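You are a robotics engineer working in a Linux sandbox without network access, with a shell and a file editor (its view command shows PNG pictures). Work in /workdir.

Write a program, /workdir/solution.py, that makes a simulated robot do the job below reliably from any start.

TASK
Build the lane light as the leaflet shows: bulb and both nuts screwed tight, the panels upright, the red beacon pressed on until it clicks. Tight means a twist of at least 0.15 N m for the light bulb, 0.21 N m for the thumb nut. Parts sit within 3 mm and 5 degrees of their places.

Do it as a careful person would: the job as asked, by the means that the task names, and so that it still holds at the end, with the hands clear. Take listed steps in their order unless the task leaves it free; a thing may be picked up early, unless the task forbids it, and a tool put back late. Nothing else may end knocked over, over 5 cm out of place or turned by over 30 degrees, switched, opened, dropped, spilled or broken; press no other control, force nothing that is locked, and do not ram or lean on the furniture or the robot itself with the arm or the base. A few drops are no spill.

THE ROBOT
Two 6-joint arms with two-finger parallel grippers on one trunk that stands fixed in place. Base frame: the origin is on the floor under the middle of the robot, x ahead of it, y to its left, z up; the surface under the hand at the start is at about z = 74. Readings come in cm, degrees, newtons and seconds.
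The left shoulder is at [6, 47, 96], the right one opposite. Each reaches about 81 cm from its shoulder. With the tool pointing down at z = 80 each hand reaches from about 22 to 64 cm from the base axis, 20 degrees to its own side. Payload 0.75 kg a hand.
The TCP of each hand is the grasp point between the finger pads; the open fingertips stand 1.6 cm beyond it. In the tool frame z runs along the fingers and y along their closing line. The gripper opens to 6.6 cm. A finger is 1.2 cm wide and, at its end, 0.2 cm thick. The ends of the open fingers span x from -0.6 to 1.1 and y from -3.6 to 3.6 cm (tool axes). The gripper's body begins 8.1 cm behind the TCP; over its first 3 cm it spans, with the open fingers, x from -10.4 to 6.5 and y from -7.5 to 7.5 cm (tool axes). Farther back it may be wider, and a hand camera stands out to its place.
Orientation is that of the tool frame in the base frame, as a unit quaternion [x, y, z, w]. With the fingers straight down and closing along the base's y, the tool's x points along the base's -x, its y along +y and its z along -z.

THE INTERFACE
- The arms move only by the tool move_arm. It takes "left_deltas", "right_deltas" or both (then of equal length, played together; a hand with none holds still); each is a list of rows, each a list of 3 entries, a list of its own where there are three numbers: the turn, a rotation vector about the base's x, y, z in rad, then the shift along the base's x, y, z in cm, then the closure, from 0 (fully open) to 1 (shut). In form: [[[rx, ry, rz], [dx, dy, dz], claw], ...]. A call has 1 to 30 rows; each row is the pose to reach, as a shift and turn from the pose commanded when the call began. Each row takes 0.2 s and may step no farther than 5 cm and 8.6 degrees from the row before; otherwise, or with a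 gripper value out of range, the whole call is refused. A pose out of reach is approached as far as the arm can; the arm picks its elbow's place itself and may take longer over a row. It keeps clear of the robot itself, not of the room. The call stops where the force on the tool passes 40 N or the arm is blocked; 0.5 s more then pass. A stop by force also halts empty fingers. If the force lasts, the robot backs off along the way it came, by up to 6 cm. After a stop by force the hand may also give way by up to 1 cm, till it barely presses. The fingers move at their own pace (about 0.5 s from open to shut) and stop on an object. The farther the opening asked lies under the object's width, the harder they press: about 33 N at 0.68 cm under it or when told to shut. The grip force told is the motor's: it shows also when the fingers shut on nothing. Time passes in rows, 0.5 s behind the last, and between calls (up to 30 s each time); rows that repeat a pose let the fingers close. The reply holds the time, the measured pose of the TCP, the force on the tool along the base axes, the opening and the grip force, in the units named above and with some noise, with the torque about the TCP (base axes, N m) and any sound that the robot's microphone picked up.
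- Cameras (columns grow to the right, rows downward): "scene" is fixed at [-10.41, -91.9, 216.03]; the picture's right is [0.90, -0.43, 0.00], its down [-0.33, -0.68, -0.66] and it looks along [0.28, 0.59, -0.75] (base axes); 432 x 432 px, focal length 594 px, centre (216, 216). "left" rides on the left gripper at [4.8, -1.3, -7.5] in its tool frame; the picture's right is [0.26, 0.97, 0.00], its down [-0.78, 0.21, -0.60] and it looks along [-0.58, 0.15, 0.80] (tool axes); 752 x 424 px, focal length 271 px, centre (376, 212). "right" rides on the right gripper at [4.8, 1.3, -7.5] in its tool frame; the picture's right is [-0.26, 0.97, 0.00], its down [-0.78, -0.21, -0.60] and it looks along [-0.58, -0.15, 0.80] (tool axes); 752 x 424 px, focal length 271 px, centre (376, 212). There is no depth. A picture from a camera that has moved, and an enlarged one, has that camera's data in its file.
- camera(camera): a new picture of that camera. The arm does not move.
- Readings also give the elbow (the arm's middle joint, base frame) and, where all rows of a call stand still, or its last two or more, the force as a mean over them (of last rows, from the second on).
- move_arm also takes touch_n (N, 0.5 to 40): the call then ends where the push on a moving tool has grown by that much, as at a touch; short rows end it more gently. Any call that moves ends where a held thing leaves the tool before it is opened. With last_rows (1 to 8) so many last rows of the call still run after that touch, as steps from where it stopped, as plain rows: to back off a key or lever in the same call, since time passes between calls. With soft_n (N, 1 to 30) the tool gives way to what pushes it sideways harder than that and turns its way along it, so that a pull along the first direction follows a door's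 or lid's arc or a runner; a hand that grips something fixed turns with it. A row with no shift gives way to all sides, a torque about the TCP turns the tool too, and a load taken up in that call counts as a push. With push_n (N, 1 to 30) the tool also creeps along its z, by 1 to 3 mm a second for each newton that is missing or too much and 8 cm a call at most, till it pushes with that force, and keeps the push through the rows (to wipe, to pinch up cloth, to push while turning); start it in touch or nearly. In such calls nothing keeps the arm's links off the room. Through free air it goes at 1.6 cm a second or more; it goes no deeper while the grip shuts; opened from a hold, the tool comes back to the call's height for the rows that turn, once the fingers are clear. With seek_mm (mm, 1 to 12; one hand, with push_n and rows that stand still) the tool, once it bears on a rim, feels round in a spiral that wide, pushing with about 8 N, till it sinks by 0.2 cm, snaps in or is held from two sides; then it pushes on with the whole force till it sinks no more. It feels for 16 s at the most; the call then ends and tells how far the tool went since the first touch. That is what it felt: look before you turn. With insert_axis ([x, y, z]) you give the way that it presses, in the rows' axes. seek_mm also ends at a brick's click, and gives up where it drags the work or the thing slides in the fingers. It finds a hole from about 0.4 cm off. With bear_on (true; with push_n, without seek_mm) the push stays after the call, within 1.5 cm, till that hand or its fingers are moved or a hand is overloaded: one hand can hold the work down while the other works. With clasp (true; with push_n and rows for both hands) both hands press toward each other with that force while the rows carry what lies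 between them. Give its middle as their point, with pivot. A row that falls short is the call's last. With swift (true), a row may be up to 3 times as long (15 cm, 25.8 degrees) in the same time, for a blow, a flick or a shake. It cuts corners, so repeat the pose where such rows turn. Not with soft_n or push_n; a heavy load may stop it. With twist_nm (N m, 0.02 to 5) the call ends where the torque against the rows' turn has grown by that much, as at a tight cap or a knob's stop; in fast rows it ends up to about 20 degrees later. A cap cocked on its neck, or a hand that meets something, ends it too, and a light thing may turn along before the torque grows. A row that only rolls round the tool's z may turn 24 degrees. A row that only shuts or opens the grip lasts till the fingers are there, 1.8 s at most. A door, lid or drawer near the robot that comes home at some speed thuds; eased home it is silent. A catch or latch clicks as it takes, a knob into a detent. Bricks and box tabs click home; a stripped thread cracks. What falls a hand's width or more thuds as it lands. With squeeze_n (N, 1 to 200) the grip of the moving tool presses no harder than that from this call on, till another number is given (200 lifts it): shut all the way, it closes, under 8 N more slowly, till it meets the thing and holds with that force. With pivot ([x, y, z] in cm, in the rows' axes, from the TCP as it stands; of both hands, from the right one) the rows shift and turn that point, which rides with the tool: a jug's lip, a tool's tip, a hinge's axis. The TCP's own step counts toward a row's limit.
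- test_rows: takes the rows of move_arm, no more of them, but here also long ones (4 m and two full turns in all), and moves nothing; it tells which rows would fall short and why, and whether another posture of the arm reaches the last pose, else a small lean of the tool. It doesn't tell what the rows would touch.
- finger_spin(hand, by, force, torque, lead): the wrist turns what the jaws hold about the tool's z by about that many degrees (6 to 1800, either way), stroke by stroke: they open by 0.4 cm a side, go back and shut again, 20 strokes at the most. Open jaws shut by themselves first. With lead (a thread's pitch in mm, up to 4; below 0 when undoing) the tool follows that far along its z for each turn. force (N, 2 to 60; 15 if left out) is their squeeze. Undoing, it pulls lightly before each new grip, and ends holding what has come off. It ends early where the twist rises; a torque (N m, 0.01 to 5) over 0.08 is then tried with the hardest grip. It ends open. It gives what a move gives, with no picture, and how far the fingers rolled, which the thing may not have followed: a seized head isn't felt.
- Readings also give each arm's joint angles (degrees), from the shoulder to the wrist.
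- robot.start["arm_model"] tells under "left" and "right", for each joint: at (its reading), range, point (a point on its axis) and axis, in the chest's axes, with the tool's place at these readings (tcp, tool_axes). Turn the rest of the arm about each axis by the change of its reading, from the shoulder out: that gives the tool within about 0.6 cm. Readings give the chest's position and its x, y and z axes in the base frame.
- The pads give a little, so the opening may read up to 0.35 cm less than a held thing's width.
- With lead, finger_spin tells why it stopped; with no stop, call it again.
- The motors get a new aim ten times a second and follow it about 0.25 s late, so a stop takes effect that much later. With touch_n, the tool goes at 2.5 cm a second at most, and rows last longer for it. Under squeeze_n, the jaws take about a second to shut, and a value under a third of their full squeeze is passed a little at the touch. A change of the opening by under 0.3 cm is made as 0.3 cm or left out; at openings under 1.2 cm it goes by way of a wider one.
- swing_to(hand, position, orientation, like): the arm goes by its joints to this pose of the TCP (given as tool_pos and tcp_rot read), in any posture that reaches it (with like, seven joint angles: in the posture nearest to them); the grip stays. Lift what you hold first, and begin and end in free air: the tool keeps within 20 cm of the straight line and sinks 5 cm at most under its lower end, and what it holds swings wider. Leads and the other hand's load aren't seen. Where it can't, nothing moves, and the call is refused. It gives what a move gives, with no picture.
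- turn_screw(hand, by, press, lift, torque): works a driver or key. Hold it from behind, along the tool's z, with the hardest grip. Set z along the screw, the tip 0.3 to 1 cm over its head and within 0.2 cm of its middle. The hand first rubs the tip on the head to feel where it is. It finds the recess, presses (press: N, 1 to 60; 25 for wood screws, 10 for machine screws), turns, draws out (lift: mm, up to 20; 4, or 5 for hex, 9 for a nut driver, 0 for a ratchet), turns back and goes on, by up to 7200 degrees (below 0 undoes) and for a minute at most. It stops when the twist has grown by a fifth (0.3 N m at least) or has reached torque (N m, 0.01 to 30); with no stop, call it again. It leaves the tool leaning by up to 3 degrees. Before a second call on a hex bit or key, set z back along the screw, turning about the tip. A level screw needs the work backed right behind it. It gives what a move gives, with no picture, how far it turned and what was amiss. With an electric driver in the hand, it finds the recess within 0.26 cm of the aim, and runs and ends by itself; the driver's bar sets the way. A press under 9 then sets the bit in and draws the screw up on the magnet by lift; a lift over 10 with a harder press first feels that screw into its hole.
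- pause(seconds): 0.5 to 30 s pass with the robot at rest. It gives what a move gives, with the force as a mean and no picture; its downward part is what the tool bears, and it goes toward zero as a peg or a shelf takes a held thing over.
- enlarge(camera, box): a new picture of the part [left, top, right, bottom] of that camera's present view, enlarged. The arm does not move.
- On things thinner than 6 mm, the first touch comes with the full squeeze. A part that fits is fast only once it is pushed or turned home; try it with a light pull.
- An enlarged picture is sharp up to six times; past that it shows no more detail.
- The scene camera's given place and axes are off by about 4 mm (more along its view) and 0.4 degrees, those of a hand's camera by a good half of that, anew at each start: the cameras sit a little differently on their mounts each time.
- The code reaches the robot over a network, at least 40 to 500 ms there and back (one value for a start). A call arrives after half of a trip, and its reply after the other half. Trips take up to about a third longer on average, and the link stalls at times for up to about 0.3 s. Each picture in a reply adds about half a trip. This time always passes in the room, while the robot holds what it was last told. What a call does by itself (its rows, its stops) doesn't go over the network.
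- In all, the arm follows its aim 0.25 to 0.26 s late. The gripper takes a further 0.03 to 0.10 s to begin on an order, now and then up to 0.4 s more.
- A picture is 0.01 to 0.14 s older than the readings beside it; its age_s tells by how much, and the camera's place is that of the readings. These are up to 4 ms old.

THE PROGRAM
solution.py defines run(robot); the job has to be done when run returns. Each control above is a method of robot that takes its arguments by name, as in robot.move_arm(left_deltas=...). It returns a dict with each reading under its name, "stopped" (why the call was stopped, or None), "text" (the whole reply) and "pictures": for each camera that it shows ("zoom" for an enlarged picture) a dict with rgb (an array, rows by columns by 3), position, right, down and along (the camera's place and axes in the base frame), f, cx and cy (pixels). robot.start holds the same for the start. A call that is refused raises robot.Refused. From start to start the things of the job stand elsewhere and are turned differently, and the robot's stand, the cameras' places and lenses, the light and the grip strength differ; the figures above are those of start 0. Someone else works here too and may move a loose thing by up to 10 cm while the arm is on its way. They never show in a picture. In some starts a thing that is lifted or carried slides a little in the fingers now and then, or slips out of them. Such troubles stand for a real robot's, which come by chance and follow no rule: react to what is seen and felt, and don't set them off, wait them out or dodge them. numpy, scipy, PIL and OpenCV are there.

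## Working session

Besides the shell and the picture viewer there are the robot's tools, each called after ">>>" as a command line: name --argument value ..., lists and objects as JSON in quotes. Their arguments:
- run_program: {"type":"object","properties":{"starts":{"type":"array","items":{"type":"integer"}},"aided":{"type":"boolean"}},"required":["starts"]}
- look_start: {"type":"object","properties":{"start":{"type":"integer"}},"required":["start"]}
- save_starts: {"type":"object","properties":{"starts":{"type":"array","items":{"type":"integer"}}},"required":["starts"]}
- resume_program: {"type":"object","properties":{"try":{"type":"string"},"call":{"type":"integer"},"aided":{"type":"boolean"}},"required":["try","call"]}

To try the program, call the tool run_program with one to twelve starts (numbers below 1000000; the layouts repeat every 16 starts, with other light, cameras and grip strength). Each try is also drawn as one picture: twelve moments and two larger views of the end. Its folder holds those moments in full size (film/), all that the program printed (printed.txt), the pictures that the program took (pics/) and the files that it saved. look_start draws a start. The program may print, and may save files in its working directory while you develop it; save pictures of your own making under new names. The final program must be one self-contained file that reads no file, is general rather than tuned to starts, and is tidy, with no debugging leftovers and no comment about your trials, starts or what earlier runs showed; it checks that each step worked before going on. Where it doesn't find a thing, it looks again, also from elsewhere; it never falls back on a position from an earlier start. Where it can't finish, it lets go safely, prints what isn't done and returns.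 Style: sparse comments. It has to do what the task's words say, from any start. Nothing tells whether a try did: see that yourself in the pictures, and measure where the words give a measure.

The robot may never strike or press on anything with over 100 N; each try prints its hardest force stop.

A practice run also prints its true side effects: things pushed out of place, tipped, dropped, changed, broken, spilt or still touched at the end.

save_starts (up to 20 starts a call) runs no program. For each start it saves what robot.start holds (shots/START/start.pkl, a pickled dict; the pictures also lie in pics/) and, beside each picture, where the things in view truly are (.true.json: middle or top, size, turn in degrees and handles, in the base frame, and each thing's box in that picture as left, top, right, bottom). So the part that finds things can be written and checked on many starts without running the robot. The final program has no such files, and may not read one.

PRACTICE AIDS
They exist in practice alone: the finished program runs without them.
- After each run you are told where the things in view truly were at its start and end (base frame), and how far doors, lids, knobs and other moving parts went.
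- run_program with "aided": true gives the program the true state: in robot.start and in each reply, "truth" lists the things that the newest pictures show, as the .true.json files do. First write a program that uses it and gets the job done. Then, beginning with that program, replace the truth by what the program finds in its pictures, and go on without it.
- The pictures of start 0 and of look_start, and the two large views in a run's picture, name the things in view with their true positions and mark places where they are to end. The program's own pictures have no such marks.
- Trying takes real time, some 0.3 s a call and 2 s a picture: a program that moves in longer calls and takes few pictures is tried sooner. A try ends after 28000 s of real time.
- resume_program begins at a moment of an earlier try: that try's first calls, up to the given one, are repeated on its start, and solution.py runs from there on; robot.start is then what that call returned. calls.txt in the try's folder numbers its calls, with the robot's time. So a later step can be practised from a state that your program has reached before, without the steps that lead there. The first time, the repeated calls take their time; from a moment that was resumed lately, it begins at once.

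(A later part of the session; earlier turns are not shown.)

```bash
cd /workdir && ls && wc -l src/*.py
```

```text
__pycache__
old
pics
runs
shots
solution.py
src
start0
tools
  112 src/a_geom.py
  145 src/b_shape.py
  136 src/c_parts.py
  217 src/d_vision.py
   76 src/e_kin.py
  101 src/f_belief.py
  173 src/g_arm.py
  172 src/h_sight.py
  285 src/i_plan.py
   91 src/j_scout.py
  277 src/k_hand.py
  179 src/l_job.py
 1964 total
```

```bash
cd /workdir && cat src/a_geom.py src/b_shape.py src/c_parts.py
```

```text
import copy
import functools
import itertools

import cv2
import numpy as np
from scipy.spatial import ConvexHull
from scipy.spatial.transform import Rotation

TABLE = 74.0
UP = np.array([0.0, 0.0, 1.0])
DOWN = np.diag([-1.0, 1.0, -1.0])
rad, deg, norm = np.radians, np.degrees, np.linalg.norm


# ---------------------------------------------------------------- geometry

def unit(v):
    v = np.asarray(v, float)
    return v / np.maximum(norm(v, axis=-1, keepdims=True), 1e-12)


def rot(v):
    return cv2.Rodrigues(np.asarray(v, float).reshape(3))[0]


def rotvec(R):
    return Rotation.from_matrix(R).as_rotvec()


def rot_x(degrees):
    return rot([rad(degrees), 0, 0])


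def rot_y(degrees):
    return rot([0, rad(degrees), 0])


def rot_z(degrees):
    return rot([0, 0, rad(degrees)])


def pose(p=(0, 0, 0), R=None):
    T = np.eye(4)
    T[:3, 3] = p
    if R is not None:
        T[:3, :3] = R
    return T


def flat(x, y, yaw=0.0, z=TABLE):
    return pose((x, y, z), rot_z(yaw))


def inv(T):
    return pose(-T[:3, :3].T @ T[:3, 3], T[:3, :3].T)


def apply(T, P):
    return np.asarray(P, float) @ T[:3, :3].T + T[:3, 3]


def shifted(T, d):
    return pose(T[:3, 3] + d, T[:3, :3])


def raised(T, h):
    return shifted(T, UP * h)


def turned(T, v, about):
    R = rot(v)
    return pose(about + R @ (T[:3, 3] - about), R @ T[:3, :3])


def nudged(T, x):
    return pose(T[:3, 3] + x[:3], rot(x[3:6]) @ T[:3, :3])


def between(A, B):
    """Shift and turn, in the outer axes, that take pose A to pose B."""
    return np.r_[B[:3, 3] - A[:3, 3], rotvec(B[:3, :3] @ A[:3, :3].T)]


def yaw_of(T):
    return deg(np.arctan2(T[1, 0] - T[0, 1], T[0, 0] + T[1, 1]))


def lean_of(T):
    return deg(np.arccos(np.clip(T[2, 2], -1, 1)))


def wrap(a, period=360.0):
    return (a + period / 2) % period - period / 2


def skew(v):
    return np.array([[0, -v[2], v[1]], [v[2], 0, -v[0]], [-v[1], v[0], 0]])


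def lever(d):
    """Carries a small shift and turn over to a point that lies d farther on."""
    return np.block([[np.eye(3), -skew(d)], [np.zeros((3, 3)), np.eye(3)]])


def twice(R):
    return np.kron(np.eye(2), R)


def spread(shift, turn):
    """Covariance of a pose from standard deviations in cm and degrees."""
    return np.diag(np.r_[np.ones(3) * shift, np.ones(3) * rad(turn)] ** 2)
from a_geom import *


# ---------------------------------------------------------------- shapes

NOTHING, BLUE, GREEN, RED, BRASS, WOOD, WHITE, METAL, DARK, FINGER, GLARE = range(11)


class Shape:
    """A part made of boxes, turned profiles, balls and convex hulls, in its own frame."""

    def __init__(self, boxes=(), turned=(), balls=(), hulls=(), vague=None, glossy=False, detail=99.0):
        self.lo = np.array([b[0] for b in boxes], float).reshape(-1, 3)
        self.hi = np.array([b[1] for b in boxes], float).reshape(-1, 3)
        self.box_paint = np.array([b[2] for b in boxes], int)
        self.bands = np.array([(*xy, *a[:2], *b[:2], b[2]) for xy, profile in turned
                               for a, b in zip(profile, profile[1:])], float).reshape(-1, 7)
        self.balls = balls
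        self.hulls = [(ConvexHull(corners), paint) for corners, paint in hulls]
        self.vague, self.glossy, self.detail = vague, glossy, detail
        ends = list(zip(self.lo, self.hi))
        for (x, y), profile in turned:
            r, z = max(p[0] for p in profile), [p[1] for p in profile]
            ends.append(((x - r, y - r, min(z)), (x + r, y + r, max(z))))
        ends += [(np.array(c) - r, np.array(c) + r) for c, r, _ in balls]
        ends += [(hull.min_bound, hull.max_bound) for hull, _ in self.hulls]
        ends = np.array(ends, float)
        self.middles, self.halves = ends.mean(1), (ends[:, 1] - ends[:, 0]) / 2
        self.corners = np.array(list(itertools.product(*zip(ends.min((0, 1)), ends.max((0, 1))))))
        self.middle = self.corners.mean(0)
        self.radius = norm(self.corners[0] - self.middle)

    def cast(self, eye, rays):
        """Distance to, and paint of, the first surface that each ray meets."""
        depths, paints = [np.full((len(rays), 1), 1e4)], [[NOTHING]]
        rays = np.where(np.abs(rays) < 1e-9, 1e-9, rays)
        if len(self.lo):
            a, b = (self.lo - eye) / rays[:, None], (self.hi - eye) / rays[:, None]
            near, far = np.minimum(a, b).max(2), np.maximum(a, b).min(2)
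            depths.append(np.where((near < far) & (near > 0), near, np.inf))
            paints.append(self.box_paint)
        if len(self.bands):
            x, y, r0, z0, r1, z1, paint = self.bands.T
            ex, ey, (dx, dy, dz) = eye[0] - x, eye[1] - y, rays.T[:, :, None]
            level = np.abs(z1 - z0) < 1e-6
            t = (z0 - eye[2]) / dz
            ring = (np.hypot(ex + t * dx, ey + t * dy) - r0) / np.where(level, r1 - r0, 1)
            best = np.where(level & (ring >= 0) & (ring <= 1) & (t > 0), t, np.inf)
            height = np.where(level, 1, z1 - z0)
            slope = (r1 - r0) / height
            r_eye = r0 + slope * (eye[2] - z0)
            a = dx * dx + dy * dy - (slope * dz) ** 2 + 1e-12
            b = ex * dx + ey * dy - r_eye * slope * dz
            disc = b * b - a * (ex * ex + ey * ey - r_eye ** 2)
            for sign in (-1, 1):
                t = (-b + sign * np.sqrt(np.maximum(disc, 0))) / a
                part = (eye[2] + t * dz - z0) / height
                best = np.where(~level & (disc > 0) & (part >= 0) & (part <= 1) & (t > 0) & (t < best), t, best)
            depths.append(best)
            paints.append(paint)
        for centre, radius, paint in self.balls:
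            b = rays @ (np.array(centre) - eye)
            disc = b * b - norm(np.array(centre) - eye) ** 2 + radius ** 2
            depths.append(np.where((disc > 0) & (b > 0), b - np.sqrt(np.abs(disc)), np.inf)[:, None])
            paints.append([paint])
        for hull, paint in self.hulls:
            rate = rays @ hull.equations[:, :3].T + 1e-12
            t = -(hull.equations @ np.r_[eye, 1]) / rate
            near, far = np.where(rate < 0, t, -np.inf).max(1), np.where(rate > 0, t, np.inf).min(1)
            depths.append(np.where((near < far) & (near > 0), near, np.inf)[:, None])
            paints.append([paint])
        depths = np.hstack(depths)
        depth, paint = depths.min(1), np.concatenate(paints).astype(int)[depths.argmin(1)]
        if self.glossy:
            on_face = np.abs(np.abs(eye[1] + depth * rays[:, 1]) - self.hi[0, 1]) < 1e-6
            paint[on_face & (np.abs(rays[:, 1]) < 0.25)] = GLARE
        return depth, paint

    def outline(self, eye, step):
        """Points and tangents of all edges and contours, `step` radians apart as seen from eye."""
        points, tangents = [], []

        def line(a, b):
            n = int(np.clip(norm(unit(a - eye) - unit(b - eye)) / step, 2, 90))
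            points.append(a + np.outer((np.arange(n) + 0.5) / n, b - a))
            tangents.append(np.tile(unit(b - a), (n, 1)))

        def circle(centre, radius, e1, e2):
            n = int(np.clip(6.3 * radius / norm(centre - eye) / step, 14, 120))
            angle = (np.arange(n)[:, None] + 0.3) * 2 * np.pi / n
            points.append(centre + radius * (np.cos(angle) * e1 + np.sin(angle) * e2))
            tangents.append(np.cos(angle) * e2 - np.sin(angle) * e1)

        for ends in zip(self.lo, self.hi):
            for axis, i, j in itertools.product(range(3), (0, 1), (0, 1)):
                a = ends[0].copy()
                a[axis - 1], a[axis - 2] = ends[i][axis - 1], ends[j][axis - 2]
                b = a.copy()
                b[axis] = ends[1][axis]
                line(a, b)
        for hull, _ in self.hulls:
            facing = hull.equations @ np.r_[eye, 1] > 0
            for face, corner in zip(*np.nonzero(facing[:, None] & ~facing[hull.neighbors])):
                line(*hull.points[np.delete(hull.simplices[face], corner)])
        rims = {(x, y, r, z) for x, y, r0, z0, r1, z1, _ in self.bands for r, z in ((r0, z0), (r1, z1)) if r > 0}
        for x, y, r, z in sorted(rims):
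            circle(np.array([x, y, z]), r, *np.eye(3)[:2])
        for x, y, r0, z0, r1, z1, _ in self.bands:
            if abs(z1 - z0) > 0.25:
                r_eye = r0 + (r1 - r0) * (eye[2] - z0) / (z1 - z0)
                off = np.hypot(eye[0] - x, eye[1] - y)
                for side in (-1, 1) if abs(r_eye) < off else ():
                    angle = np.arctan2(eye[1] - y, eye[0] - x) + side * np.arccos(r_eye / off)
                    c, s = np.cos(angle), np.sin(angle)
                    line(np.array([x + r0 * c, y + r0 * s, z0]), np.array([x + r1 * c, y + r1 * s, z1]))
        for centre, radius, _ in self.balls:
            sight = np.array(centre) - eye
            k = radius ** 2 / (sight @ sight)
            e1 = unit(np.cross(sight, [0.31, 0.57, 0.76]))
            circle(centre - k * sight, radius * np.sqrt(1 - k), e1, np.cross(unit(sight), e1))
        points, tangents = np.vstack(points), np.vstack(tangents)
        keep = ~self.vague(points) if self.vague else slice(None)
        return points[keep], tangents[keep]


def solids(bodies):
    """Centres, axes and half sizes of the boxes round (shape, pose) pairs."""
    return (np.vstack([apply(T, shape.middles) for shape, T in bodies]),
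            np.vstack([np.tile(T[:3, :3].T, (len(shape.middles), 1, 1)) for shape, T in bodies]),
            np.vstack([shape.halves for shape, T in bodies]))


def clearance(a, b, enough=4.0):
    """Least gap between two sets of boxes, by their separating axes."""
    offset = b[0] - a[0][:, None]
    outside = np.maximum(np.abs(np.einsum("mkx,nmx->nmk", b[1], offset)) - b[2], 0)
    i, j = np.nonzero(norm(outside, axis=2) < norm(a[2], axis=1)[:, None] + enough)
    if not len(i):
        return enough
    axes = np.hstack([a[1][i], b[1][j], np.cross(a[1][i][:, :, None], b[1][j][:, None]).reshape(-1, 9, 3)])
    gaps = np.abs(np.einsum("pkx,px->pk", axes, offset[i, j]))
    for boxes, k in ((a, i), (b, j)):
        gaps -= (np.abs(axes @ boxes[1][k].transpose(0, 2, 1)) * boxes[2][k][:, None]).sum(2)
    length = norm(axes, axis=2)
    return min(enough, np.where(length > 1e-3, gaps / (length + 1e-9), -1e3).max(1).min())
from b_shape import *


# ---------------------------------------------------------------- the kit and the robot

PLATE, POST_TOP, STUD_TOP, SOCKET_TOP = 3.0, 11.0, 12.65, 2.45
ROOF_TOP, KNOB_TOP = POST_TOP + 0.6, POST_TOP + 2.4
PANEL_HEIGHT = 10.9
STUDS = [(-5.5, 8.5), (5.5, -8.5)]
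SLOTS = [pose((0, y, 0.5), rot_x(2.7)) for y in (-6.75, -2.25, 2.25, 6.75)]
GLOBE = 5.55
APRON = 22.0  # of table in front of the lamp's middle
JAWS = 6.6
TIP = np.array([0.35, 0.0, 1.63])


def slab(half_x, half_y, bottom, top, paint, x=0.0, y=0.0):
    return (x - half_x, y - half_y, bottom), (x + half_x, y + half_y, top), paint


def chamfered(P):
    on_top = (P[:, 2] > POST_TOP - 0.3) & (P[:, 2] < POST_TOP + 0.01)
    return on_top & (np.abs(P[:, 0]) < 6) & (np.abs(P[:, 1]) < 9) | (P[:, 2] < -0.55)


class Kind:
    """A sort of part: its shape, its look, how it rests on the table and where it is gripped."""

    def __init__(self, name, shape, paint, period, patch=(0, 0, 0, 0), rest=pose(), width=0.0, grip=0.0, depth=0.0, steepest=66):
        self.name, self.shape, self.paint, self.period, self.rest = name, shape, paint, period, rest
        self.anchor, self.size = np.array(patch[:3], float), patch[3]
        self.width, self.grip, self.depth, self.steepest = width, grip, depth, steepest

    def resting(self, x, y, yaw):
        return flat(x, y, yaw) @ self.rest

    def settled(self, T):
        """The resting pose that is nearest to T."""
        return self.resting(*T[:2, 3], yaw_of(T) if self.rest[2, 2] > 0.9 else deg(np.arctan2(T[1, 2], T[0, 2])))


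def panel(name, half, paint):
    shape = Shape([slab(half, 0.2, 0, PANEL_HEIGHT, paint)], glossy=True)
    return Kind(name, shape, paint, 180, width=0.4, grip=PANEL_HEIGHT - 1.3, depth=1.0)


LAMP = Kind("base", Shape(
    [slab(6.2, 9.2, -0.8, 0, BLUE), slab(3.8, 12.5, -PLATE, 0.4 - PLATE, METAL)] +
    [slab(1.0, 1.0, 0, POST_TOP, BLUE, x, y) for x in (-5.2, 5.2) for y in (-8.2, 8.2)],
    [((0, 0), [(1.97, 0), (1.97, SOCKET_TOP, WHITE), (1.345, SOCKET_TOP, WHITE), (1.345, 0.4, DARK), (0, 0.4, DARK)])] +
    [(xy, [(0.3, POST_TOP), (0.3, STUD_TOP - 0.1, METAL), (0.2, STUD_TOP, METAL), (0, STUD_TOP, METAL)]) for xy in STUDS],
    vague=chamfered), BLUE, 180, (0, 0, 1, 8), pose(UP * PLATE))
ROOF = Kind("roof", Shape(
    [slab(6.7, 9.7, 0, 0.6, BLUE)],
    [((0, 0), [(1.785, 0.6), (1.785, 2.2, WHITE), (1.585, 2.4, WHITE), (0, 2.4, WHITE)])] +
    [(xy, [(0.395, 0.605), (0, 0.605, DARK)]) for xy in STUDS]), BLUE, 180, (0, 0, 0.5, 7.5), width=3.55, grip=1.65, depth=0.65)
BULB = Kind("bulb", Shape(
    turned=[((0, 0), [(0, -GLOBE), (0.85, -GLOBE, METAL), (1.29, -5.09, METAL), (1.29, -3.3, METAL), (1.31, -3.29, WHITE),
                      (1.425, -2.35, WHITE), (1.875, -1.25, WHITE)])],
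    balls=[((0, 0, 0), 2.25, WHITE)]), WHITE, 0, (0, 0, 0, 2.25), pose(UP * 2.25, rot_y(79)), width=4.5, depth=0.8)
NUT = Kind("thumb nut", Shape(
    turned=[((0, 0), [(0.32, 0.4), (1.38, 0.4, BRASS), (1.38, 1.5, BRASS), (0.32, 1.5, BRASS), (0.32, 0.4, DARK)])]),
    BRASS, 0, (0, 0, 1, 1.3), width=2.75, grip=1.05, depth=0.55, steepest=42)
BEACON = Kind("beacon", Shape(
    turned=[((0, 0), [(2.4, 0), (2.4, 3.05, RED), (2.08, 4.08, RED), (1.4, 4.6, RED), (0, 4.9, RED)])], detail=8),
    RED, 0, (0, 0, 2.3, 2.4), width=4.8, grip=1.9, depth=0.9)
HOLDER = Kind("bulb holder", Shape(
    [slab(3, 3, 0, 0.3, WOOD)],
    [((0, 0), [(2.4, 0.3), (2.4, 1.98, WOOD), (1.4, 1.98, WOOD), (1.4, 0.31, DARK), (0, 0.31, DARK)])]), WOOD, 90, (0, 0, 0.8, 3))
SIDE, NUMBER = panel("side panel", 4.65, GREEN), panel("number panel", 7.65, WHITE)
PANELS = [SIDE, SIDE, NUMBER, NUMBER]
LEAFLET = Kind("leaflet", Shape([slab(0.2, 21, 0, 33, NOTHING, x=0.2)]), WHITE, 360, rest=pose(R=rot_y(20)))
RACK = Kind("panel rack", Shape([slab(6, 8.75, 0, 2, METAL)]), GREEN, 360)
FULL_RACK = Kind("panel rack", Shape(
    [slab(6, 8.75, 0, 2, METAL)], hulls=[(apply(T, kind.shape.corners), kind.paint) for kind, T in zip(PANELS, SLOTS)]),
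    GREEN, 360, (0, -4.8, 6.7, 4.5))

HAND = Shape([((-2.7, -7.6, -10.1), (2.5, 7.6, -7.6), FINGER), ((-4.2, -2.2, -13.5), (1.8, 2.2, -10), FINGER),
              ((-11.2, -3, -13.6), (-4.2, 3, -9.6), FINGER), ((2.5, -2.4, -9.3), (6.4, 2.4, -6.7), FINGER)])
WRIST = Shape([((-3.8, -2.9, -22), (1.9, 2.9, -13.3), FINGER)])
UPPER_ARM, FOREARM = Shape([slab(4, 3.8, -3, 33, FINGER)]), Shape([slab(3.4, 2.9, -3, 31.8, FINGER)])


def finger_boxes(gap):
    steps = [(1.63, 0.9, -0.35, 1.0, 0.45), (0.9, -0.3, -0.8, 1.25, 1.0), (-0.3, -2, -1.4, 1.6, 1.8), (-2, -8.1, -2.2, 2.8, 2.6)]
    return Shape([((x0, min(ys), z0), (x1, max(ys), z1), FINGER) for z1, z0, x0, x1, thick in steps
                  for ys in ((gap / 2, gap / 2 + thick), (-gap / 2, -gap / 2 - thick))])


def finger_hulls(gap, paint=FINGER, grow=0.0):
    inner, outer = 0.53 - grow / 2, 2.56 + grow
    tip = [(x, y, TIP[2] + grow) for x in (0.87 + grow, -0.13 - grow) for y in (-grow / 2, 0.16 + grow)]
    tip += [(x, y, -3.7) for x in (1.91 + grow, -2.05 - grow) for y in (inner, outer)]
    knuckle = [(x + grow * np.sign(x), y, z) for y in (inner, outer)
               for x, z in ((1.85, -3.6), (2.5, -4.8), (2.8, -5.4), (2.4, -8), (-2.2, -8), (-1.6, -3.6))]
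    return Shape(hulls=[((np.array(c) + [0, gap / 2, 0]) * [1, side, 1], paint) for c in (tip, knuckle) for side in (-1, 1)],
                 vague=lambda P: P[:, 2] < -2.2)


def within(across, height, lean, yaw):
    return np.r_[across, across, height, rad([lean, lean, yaw])]


class Thread:
    """How a part is screwed on: its pitch in cm, the fingers' squeeze in N, and the twist in N m at which it is tight."""

    def __init__(self, pitch, squeeze, twist):
        self.pitch, self.squeeze, self.twist = pitch, squeeze, twist


class Seat:
    """A place for a part on a target (or on the table). The part enters `mouth` above its home, and rests `rest` above it."""

    def __init__(self, target, home, mouth=0.0, rest=0.0, tip=((0, 0, 0),), tolerance=within(0.3, 0.3, 2, 3)):
        self.target, self.home, self.mouth, self.rest = target, home, mouth, rest
        self.tip, self.tolerance = np.array(tip, float), tolerance

    def at(self, height=0.0):
        return raised(self.target.pose @ self.home if self.target else self.home, height)

    def holds(self, thing):
        return thing.parent is self.target and norm((thing.T - self.home)[:3, 3] * [1, 1, 0.2]) < 1

    def bears(self, thing, rest):
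        """Whether a part stands upright in this seat, no higher than `rest`."""
        T = inv(self.home) @ thing.T
        return self.holds(thing) and norm(T[:2, 3]) < 0.45 and T[2, 3] < rest + 0.25 and lean_of(T) < 5

    def early(self, rest):
        """The same seat, for a part that is let go higher up and slides home."""
        return Seat(self.target, self.home, self.mouth, rest, self.tip, self.tolerance)


def slot(kind, target, home, mouth):
    half = kind.shape.halves[0, 0]
    return Seat(target, home, mouth, 0, [(-half, 0, 0), (half, 0, 0)], within(0.1, 0.3, 1, 0.6))
```

```bash
cd /workdir && cat src/d_vision.py src/e_kin.py src/f_belief.py
```

```text
from c_parts import *


# ---------------------------------------------------------------- pictures

GAMMA = 2.2
BLEED = 0.28
HUES = {BLUE: 0, GREEN: 1, RED: 2, BRASS: 3, WOOD: 3, DARK: 4}


def hues(rgb):
    """How blue, green, red, yellow and dark each white-balanced colour is."""
    r, g, b = np.moveaxis(rgb, -1, 0)
    return np.stack([(b - np.maximum(r, 0.8 * g)) / (b + r + 14), (g - np.maximum(r, 0.9 * b)) / (g + r + 14),
                     (r - np.maximum(g, b)) / (r + g + 14), (0.5 * (r + g) - b) / (0.5 * (r + g) + b + 14),
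                     -0.6 * np.log(r + g + b + 30)], -1)


def painted(rgb, paint):
    blue, green, red, yellow, dark = np.moveaxis(hues(rgb), -1, 0)
    return {BLUE: blue > 0.2, GREEN: green > 0.1, RED: (red > 0.25) & (rgb[..., 1] < 1.5 * rgb[..., 2] + 10),
            BRASS: (yellow > 0.24) & (red < 0.2), WOOD: (yellow > 0.12) & (yellow < 0.4) & (red > 0.05) & (red < 0.25),
            WHITE: (np.ptp(rgb, axis=-1) < 0.25 * rgb.mean(-1)) & (rgb.mean(-1) > 60)}[paint]


def balance(rgb):
    """Channel gains that make the table a neutral grey."""
    pixels = rgb[::3, ::3].reshape(-1, 3).astype(float) + 1
    light = pixels.mean(1)
    plain = (np.ptp(pixels, axis=1) < 0.3 * light) & (light > 0.55 * np.percentile(light, 90))
    grey = np.median(pixels[plain] if plain.sum() > 50 else pixels, axis=0)
    return grey.mean() / grey


class Picture:
    def __init__(self, data, gains):
        rgb = data["rgb"] * gains
        rgb *= 140 / (np.percentile(rgb[::3, ::3].max(2), 80) + 1)
        self.linear = cv2.GaussianBlur((rgb / 128).astype(np.float32) ** GAMMA, (0, 0), 0.7)
        self.f, self.centre = float(data["f"]), np.array([data["cx"], data["cy"]], float)
        self.size = np.array(self.linear.shape[1::-1])
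        axes = np.array([data["right"], data["down"], data["along"]], float).T
        self.told = pose(data["position"], Rotation.from_matrix(axes).as_matrix())

    def shrunk(self, k):
        small, k = copy.copy(self), int(max(1, k))
        small.f, small.centre, small.size = self.f / k, self.centre / k, self.size // k
        small.linear = cv2.resize(self.linear[:small.size[1] * k, :small.size[0] * k], small.size.tolist(),
                                  interpolation=cv2.INTER_AREA)
        return small

    def pixel(self, P):
        return self.centre + self.f * P[..., :2] / np.maximum(P[..., 2:], 0.1)

    def ray(self, uv):
        xy = (np.asarray(uv, float) - self.centre) / self.f
        return unit(np.concatenate([xy, np.ones_like(xy[..., :1])], -1))

    def within(self, uv, margin=0):
        return ((uv > margin) & (uv < self.size - margin)).all(-1)

    def colour(self, uv):
        grid = (uv - 0.5).astype(np.float32).reshape(len(uv), -1, 2)
        linear = cv2.remap(self.linear, grid, None, cv2.INTER_LINEAR, borderMode=cv2.BORDER_REPLICATE)
        return 128 * linear.reshape(uv.shape[:-1] + (3,)) ** (1 / GAMMA)

    @property
    def rgb(self):
        return 128 * self.linear ** (1 / GAMMA)


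def cast(bodies, rays):
    """First hit of camera rays among (shape, pose in the camera) pairs: distance, paint, index."""
    depth, paint, owner = np.full(len(rays), 1e4), np.full(len(rays), NOTHING), np.full(len(rays), -1)
    for n, (shape, T) in enumerate(bodies):
        middle = apply(T, shape.middle)
        near = np.nonzero(middle @ middle - np.maximum(rays @ middle, 0) ** 2 < shape.radius ** 2)[0]
        if len(near):
            d, p = shape.cast(inv(T)[:3, 3], rays[near] @ T[:3, :3])
            first = d < depth[near]
            depth[near[first]], paint[near[first]], owner[near[first]] = d[first], p[first], n
    return depth, paint, owner


class Edges:
    """The edges of one part that a picture should show, with the paints on their two sides."""

    def __init__(self, picture, shape, T, others=(), spacing=5.0, clear=3.0):
        self.picture = picture
        points, tangents = shape.outline(inv(T)[:3, 3], spacing / picture.f)
        P = apply(T, points)
        uv = picture.pixel(P)
        along = picture.pixel(apply(T, points + 0.01 * tangents)) - uv
        keep = picture.within(uv, 4) & (P[:, 2] > 2) & (norm(along, axis=1) > 0.0012 * picture.f / norm(P, axis=1))
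        points, P, uv, normal = points[keep], P[keep], uv[keep], unit(along[keep])[:, ::-1] * [1, -1]
        bodies = [(shape, T), *others]
        sides = np.array([-clear, -0.3, 0.3, clear])
        probes = picture.ray(uv + sides[:, None, None] * normal).reshape(-1, 3)
        depth, paint, owner = (a.reshape(4, -1) for a in cast(bodies, probes))
        far = norm(P, axis=1)
        own = ((owner[1:3] == 0) & (depth[1:3] < far + 1.5)).any(0)
        faint = (paint[1] == paint[2]) & (paint[0] == paint[3]) & (owner[1] != owner[2]) & (np.abs(depth[1] - depth[2]) > 1.5)
        keep = own & ((paint[1] != paint[2]) & (paint[0] != paint[3]) | faint) & (paint != FINGER).all(0)
        keep &= (cast(bodies, unit(P))[0] > far - 0.25) & ((owner[1:3] == 0) & (paint[1:3] != GLARE)).any(0)
        self.points, self.normal, self.paints, self.faint = points[keep], normal[keep], paint[1:3, keep].T, faint[keep]
        self.wanted = np.zeros((len(self.points), 5))
        for paint, channel in HUES.items():
            self.wanted[:, channel] += 1.0 * (self.paints[:, 1] == paint) - (self.paints[:, 0] == paint)
        self.tinted = np.abs(self.wanted).sum(1) > 0

    def strength(self, uv, offsets):
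        """How well the picture shows each edge (0 to 1) when it is moved by these pixel offsets."""
        at = uv[:, None] + offsets
        a, b = (self.picture.colour(at + s * self.normal[:, None]) for s in (-2.5, 2.5))
        tint = np.einsum("nok,nk->no", hues(b) - hues(a), self.wanted) / 0.35
        light = np.abs(np.log((b.sum(-1) + 30) / (a.sum(-1) + 30))) / 0.2
        return np.where(self.tinted[:, None], np.clip(tint, 0, 1), 0.6 * np.clip(light, 0, 1)) * self.picture.within(at)

    def search(self, T, reach):
        """The three likeliest places of each edge along its normal, and their weights."""
        self.uv = self.picture.pixel(apply(T, self.points))
        steps = np.arange(-int(reach) - 4, int(reach) + 5.0)
        profile = self.picture.colour(self.uv[:, None] + steps[:, None] * self.normal[:, None])
        linear = (profile / 128) ** GAMMA
        slope = norm(linear[:, 2:] - linear[:, :-2], axis=2)
        left, mid, right = slope[:, 1:-3], slope[:, 2:-2], slope[:, 3:-1]
        tint = hues(profile)
        tint = np.einsum("nok,nk->no", tint[:, 6:] + tint[:, 5:-1] - tint[:, :-6] - tint[:, 1:-5], self.wanted) / 2
        light = norm(profile[:, 4:-2] - profile[:, 2:-4], axis=2) / (norm(profile[:, 3:-3], axis=2) + 25)
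        score = np.where(self.tinted[:, None], np.clip((tint - 0.1) / 0.25, 0, 1) * np.clip(light / 0.06, 0, 1),
                         0.7 * np.clip((light - 0.022) / 0.06, 0, 1))
        score = score * (mid >= left) * (mid > right) * (1 + 0.05 * light)
        offset = steps[3:-3] + np.clip(0.5 * (left - right) / np.minimum(left + right - 2 * mid, -1e-6), -0.5, 0.5)
        offset -= BLEED * self.wanted[:, :4].sum(1, keepdims=True)
        best = np.argsort(-score, axis=1)[:, :3]
        self.found, self.score = np.take_along_axis(offset, best, 1), np.take_along_axis(score, best, 1)

    def misfit(self, T, scale):
        """Residuals in pixels, robust weights, and the Jacobian for a nudge of T."""
        P = apply(T, self.points)
        error = ((self.picture.pixel(P) - self.uv) * self.normal).sum(1)[:, None] - self.found
        weight = self.score / (1 + (error / scale) ** 2) ** 2
        pick = np.arange(len(P)), weight.argmax(1)
        grad = np.c_[self.normal, -(self.normal * P[:, :2]).sum(1) / P[:, 2]] * self.picture.f / P[:, 2:]
        return error[pick], weight[pick], np.c_[grad, np.cross(P - T[:3, 3], grad)]


class Fit:
    def __init__(self, T, info=np.zeros((6, 6)), count=0, shown=0, surprise=0.0):
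        self.T, self.info, self.count, self.shown, self.surprise = T, info, count, shown, surprise
        self.share, self.merit = count / max(shown, 1), count - 0.5 * shown - 0.3 * surprise
        self.good = self.share > 0.6 and count >= 14 and surprise < 40


def fit(picture, shape, T, mean, prior, others, reaches):
    """Pose of a part in the camera, starting from T; `prior` is the information matrix about `mean`."""
    for reach in reaches:
        edges = Edges(picture, shape, T, others, spacing=7.0 if reach > 5 else 5.0)
        if len(edges.points) < 5:
            return Fit(T)
        edges.search(T, reach)
        for shrink in (0.7, 0.55, 0.45, 0.4, 0.4):
            error, weight, J = edges.misfit(T, reach * shrink)
            weight = weight / (0.6 * reach) ** 2
            info = (J.T * weight) @ J
            T = nudged(T, -np.linalg.solve(info + prior, (J.T * weight) @ error + prior @ between(mean, T)))
    good, offset = (np.abs(error) < 1.3) & (weight > 0.01), between(mean, T)
    return Fit(T, info, int(good.sum()), int((good | ~edges.faint).sum()), offset @ prior @ offset)


def slide(picture, shape, T, others, reach, tries=3):
    """Scores and pixel offsets, of up to `reach`, at which the part's edges match best."""
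    edges = Edges(picture, shape, T, others, spacing=8.0)
    if len(edges.points) < 6:
        return []
    grid = np.arange(-(reach // 2), reach // 2 + 1) * 2.0
    offsets = np.stack(np.meshgrid(grid, grid), -1).reshape(-1, 2)
    score, found = edges.strength(picture.pixel(apply(T, edges.points)), offsets).mean(0), []
    for _ in range(tries):
        if score.max() > 0:
            found.append((score.max(), offsets[score.argmax()]))
            score[norm(offsets - found[-1][1], axis=1) < 5] = -1
    return found


def locate(picture, shape, T, S, others):
    """The best fit of a part that is expected at T with covariance S, from several beginnings."""
    middle, prior = apply(T, shape.middle), np.linalg.inv(S)
    far = norm(middle)
    picture = picture.shrunk(picture.f / far / shape.detail)
    across = np.eye(3) - np.outer(middle, middle) / far ** 2
    doubt = max(np.trace(across @ (L @ S @ L.T)[:3, :3]) for L in map(lever, shape.corners @ T[:3, :3].T)) ** 0.5
    reach, starts = 2.5 * doubt * picture.f / far, [T]
    if reach > 7:
        small = picture.shrunk(min(reach / 14, picture.f * shape.radius / far / 30))
        uv = small.pixel(middle)
        for _, offset in slide(small, shape, T, others, min(reach * small.f / picture.f, 50)):
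            starts.append(turned(T, np.cross(small.ray(uv), small.ray(uv + offset)), np.zeros(3)))
        starts = [fit(small, shape, start, T, prior, others, (9, 5)).T for start in starts]
    best = max((fit(picture, shape, start, T, prior, others, (6, 4, 2.5)) for start in starts), key=lambda f: f.merit)
    rng = np.random.default_rng(0)
    for _ in range(10):
        if not 0.3 < best.share < 0.93:
            break
        jolt = np.linalg.cholesky(np.linalg.inv(prior / 2 + best.info / (5 * best.count))) @ rng.normal(size=6)
        best = max(best, fit(picture, shape, nudged(best.T, jolt), T, prior, others, (10, 6, 4, 2.5)), key=lambda f: f.merit)
    return best


def coated(picture, kind, T, others):
    """The share of a part's visible surface that has its paint; all of it where little is visible."""
    shape = kind.shape
    rays = unit(apply(T, shape.middle) + shape.radius * np.random.default_rng(0).uniform(-1, 1, (1500, 3)))
    _, paint, owner = cast([(shape, T), *others], rays)
    uv = picture.pixel(rays[(owner == 0) & (paint == kind.paint)])
    uv, whole = uv[picture.within(uv)], (cast([(shape, T)], rays)[1] == kind.paint).sum()
    return painted(picture.colour(uv), kind.paint).mean() if len(uv) > 0.3 * whole else 1.0
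from d_vision import *


# ---------------------------------------------------------------- kinematics

JOINTS = [0, 1, 3, 4, 5, 6]
LONGEST = 59.9


class Chain:
    """Forward and inverse kinematics of one arm, with angles in degrees."""

    def __init__(self, model, chest):
        at = np.array(model["at"])[JOINTS]
        self.limits = np.array(model["range"])[JOINTS]
        self.axes = unit(np.array(model["axis"])[JOINTS])
        self.points = np.array(model["point"])[JOINTS] + chest
        self.tool = pose(np.array(model["tcp"]) + chest, Rotation.from_matrix(np.array(model["tool_axes"]).T).as_matrix())
        self.tool, self.axes, self.points = self.frames(-at)
        self.axes = np.round(self.axes)
        self.tool[:3, :3] = np.round(self.tool[:3, :3])
        self.shoulder = self.points[1]
        self.points[:, 1] = self.tool[1, 3] = self.shoulder[1]
        self.points[0, 0] = self.shoulder[0]
        self.points[[3, 5], 0] = self.tool[0, 3] = self.points[4, 0]
        self.upper, self.fore = (self.points[b] - self.points[a] for a, b in ((1, 2), (2, 4)))
        self.hand = norm(self.tool[:3, 3] - self.points[4])

    def frames(self, q):
        """The tool's pose, and each joint's axis and a point on it."""
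        R, p, axes, points = np.eye(3), np.zeros(3), [], []
        for axis, point, angle in zip(self.axes, self.points, rad(q)):
            axes.append(R @ axis)
            points.append(R @ point + p)
            R = R @ rot(axis * angle)
            p = points[-1] - R @ point
        return pose(p, R) @ self.tool, np.array(axes), np.array(points)

    def forward(self, q):
        return self.frames(q)[0]

    def jacobian(self, q, point):
        _, axes, points = self.frames(q)
        return rad(np.hstack([np.cross(axes, point - points), axes]).T)

    def weight(self, q):
        """Gravity's torque on each joint, in N m."""
        T, axes, points = self.frames(q)
        masses = [(points[[1, 2]].mean(0), 0.8, 2), (points[[2, 4]].mean(0), 0.75, 4),
                  (0.55 * points[4] + 0.45 * T[:3, 3] - 0.8 * T[:3, 0], 0.85, 6)]
        return sum(-0.0981 * kg * np.cross(axes, p - points)[:, 2] * (np.arange(6) < n) for p, kg, n in masses)

    def solve(self, T):
        """Elbow-up joint angles for one tool pose or a stack of them, and the degrees left to the nearest limit."""
        wrist = T[..., :3, 3] - self.hand * T[..., :3, 2] - self.shoulder
        d, a, b = norm(wrist, axis=-1), norm(self.upper), norm(self.fore)
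        heading = np.arctan2(wrist[..., 1], wrist[..., 0])
        rise = np.arcsin(wrist[..., 2] / d) + np.arccos(np.clip((a * a + d * d - b * b) / (2 * a * d), -1, 1))
        bend = np.pi - np.arccos(np.clip((a * a + b * b - d * d) / (2 * a * b), -1, 1))
        shoulder = np.arctan2(self.upper[2], self.upper[0]) - rise
        pitch = np.arctan2(self.fore[2], self.fore[0]) - (rise - bend)
        R = Rotation.from_euler("ZY", np.stack([heading, pitch], -1).reshape(-1, 2)).inv().as_matrix()
        R = R.reshape(T[..., :3, :3].shape) @ T[..., :3, :3]
        s = self.axes[0, 2]
        q = deg(np.stack([s * heading, shoulder, pitch - shoulder, s * np.arctan2(R[..., 1, 2], R[..., 0, 2]),
                          np.arccos(np.clip(R[..., 2, 2], -1, 1)), s * np.arctan2(R[..., 2, 1], -R[..., 2, 0])], -1))
        room = np.minimum(q - self.limits[:, 0], self.limits[:, 1] - q).min(-1) - 4
        return q, np.minimum.reduce([room, q[..., 4] - 15, 8 * (LONGEST - d), 3 * (d - 22)])

    def links(self, q):
        T, axes, points = self.frames(q)
        bodies = [(HAND, T), (WRIST, turned(T, -rad(q[5]) * axes[5], points[5]))]
        for shape, a, b in ((UPPER_ARM, 1, 2), (FOREARM, 2, 4)):
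            z = unit(points[b] - points[a])
            bodies.append((shape, pose(points[a], np.array([np.cross(axes[1], z), axes[1], z]).T)))
        return bodies
from e_kin import *


# ---------------------------------------------------------------- belief

class Belief:
    """An extended Kalman filter over the errors of all poses, cameras and joint readings."""

    def __init__(self):
        self.P, self.members = np.zeros((0, 0)), []

    def enrol(self, member, covariance):
        n = len(self.P)
        self.P = np.pad(self.P, (0, len(covariance)))
        self.P[n:, n:] = covariance
        self.members.append(member)
        return slice(n, len(self.P))

    def update(self, J, S, offset, info):
        PJ = self.P @ J.T
        step = PJ @ np.linalg.solve(S, offset)
        self.P -= PJ @ np.linalg.solve(np.eye(6) + info @ S, info) @ PJ.T
        self.P = (self.P + self.P.T) / 2
        for member in self.members:
            member.absorb(step[member.slot])


class Body:
    """An uncertain pose, in the base frame or in that of a parent."""

    def __init__(self, belief, parent=None, T=pose(), covariance=np.zeros((6, 6))):
        self.belief, self.parent, self.T = belief, parent, T
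        self.slot = belief.enrol(self, covariance)

    def absorb(self, step):
        self.T = nudged(self.T, step)

    def put(self, parent, T, covariance):
        self.parent, self.T, P = parent, T, self.belief.P
        P[self.slot] = 0
        P[:, self.slot] = 0
        P[self.slot, self.slot] = covariance

    def loosen(self, covariance):
        self.belief.P[self.slot, self.slot] += covariance

    @property
    def pose(self):
        return self.parent.pose @ self.T if self.parent else self.T

    def jacobian(self):
        above = self.parent.pose if self.parent else pose()
        J = np.zeros((6, len(self.belief.P)))
        J[:, self.slot] = twice(above[:3, :3])
        return J + lever(above[:3, :3] @ self.T[:3, 3]) @ self.parent.jacobian() if self.parent else J


def relative(a, b):
    """Pose of b in the frame of a, and its Jacobian for the filter."""
    A, B = a.pose, b.pose
    return inv(A) @ B, twice(A[:3, :3].T) @ (b.jacobian() - lever(B[:3, 3] - A[:3, 3]) @ a.jacobian())


def on_table(shift, yaw):
    return spread([shift, shift, 0.02], [0.15, 0.15, yaw])


class Thing(Body):
    def __init__(self, belief, kind):
        super().__init__(belief)
        self.kind, self.known, self.threaded, self.fitted = kind, False, False, False

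    def absorb(self, step):
        spin = self.T[:3, 2] * (self.T[:3, 2] @ step[3:]) * (self.kind.period == 0)
        super().absorb(step - np.r_[0, 0, 0, spin])

    def lay(self, T, shift=0.5, yaw=5.0):
        self.put(None, T, on_table(shift, yaw))
        self.known = True

    @property
    def carried(self):
        return getattr(self.parent, "held", None) is self

    def give(self, amount):
        """The covariance of the ways in which it can have moved, where it is."""
        if self.parent is None:
            return on_table(0.3 * amount, 2.5 * amount)
        if not self.carried:
            return spread(0.1 * amount, amount)
        covariance, arm = spread(np.array([0.15, 0.02, 0.15]) * amount, np.array([0.4, 2.5, 0.4]) * amount), self.T[:3, 3] - TIP + UP * self.kind.depth
        covariance[3:, 3:] += np.outer(self.T[:3, 2], self.T[:3, 2]) * rad(1.5 * amount * (self.kind not in PANELS)) ** 2
        return lever(arm) @ covariance @ lever(arm).T


class Eye(Body):
    def __init__(self, belief, name, data, arm=None):
        self.name, self.arm, self.gains = name, arm, balance(data["rgb"])
        self.plain = Picture(data, self.gains)
        self.mount = inv(arm.pose) @ self.plain.told if arm else self.plain.told
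        super().__init__(belief, arm, self.mount, spread(0.22, 0.22) if arm else spread(0.6, 0.4))
```

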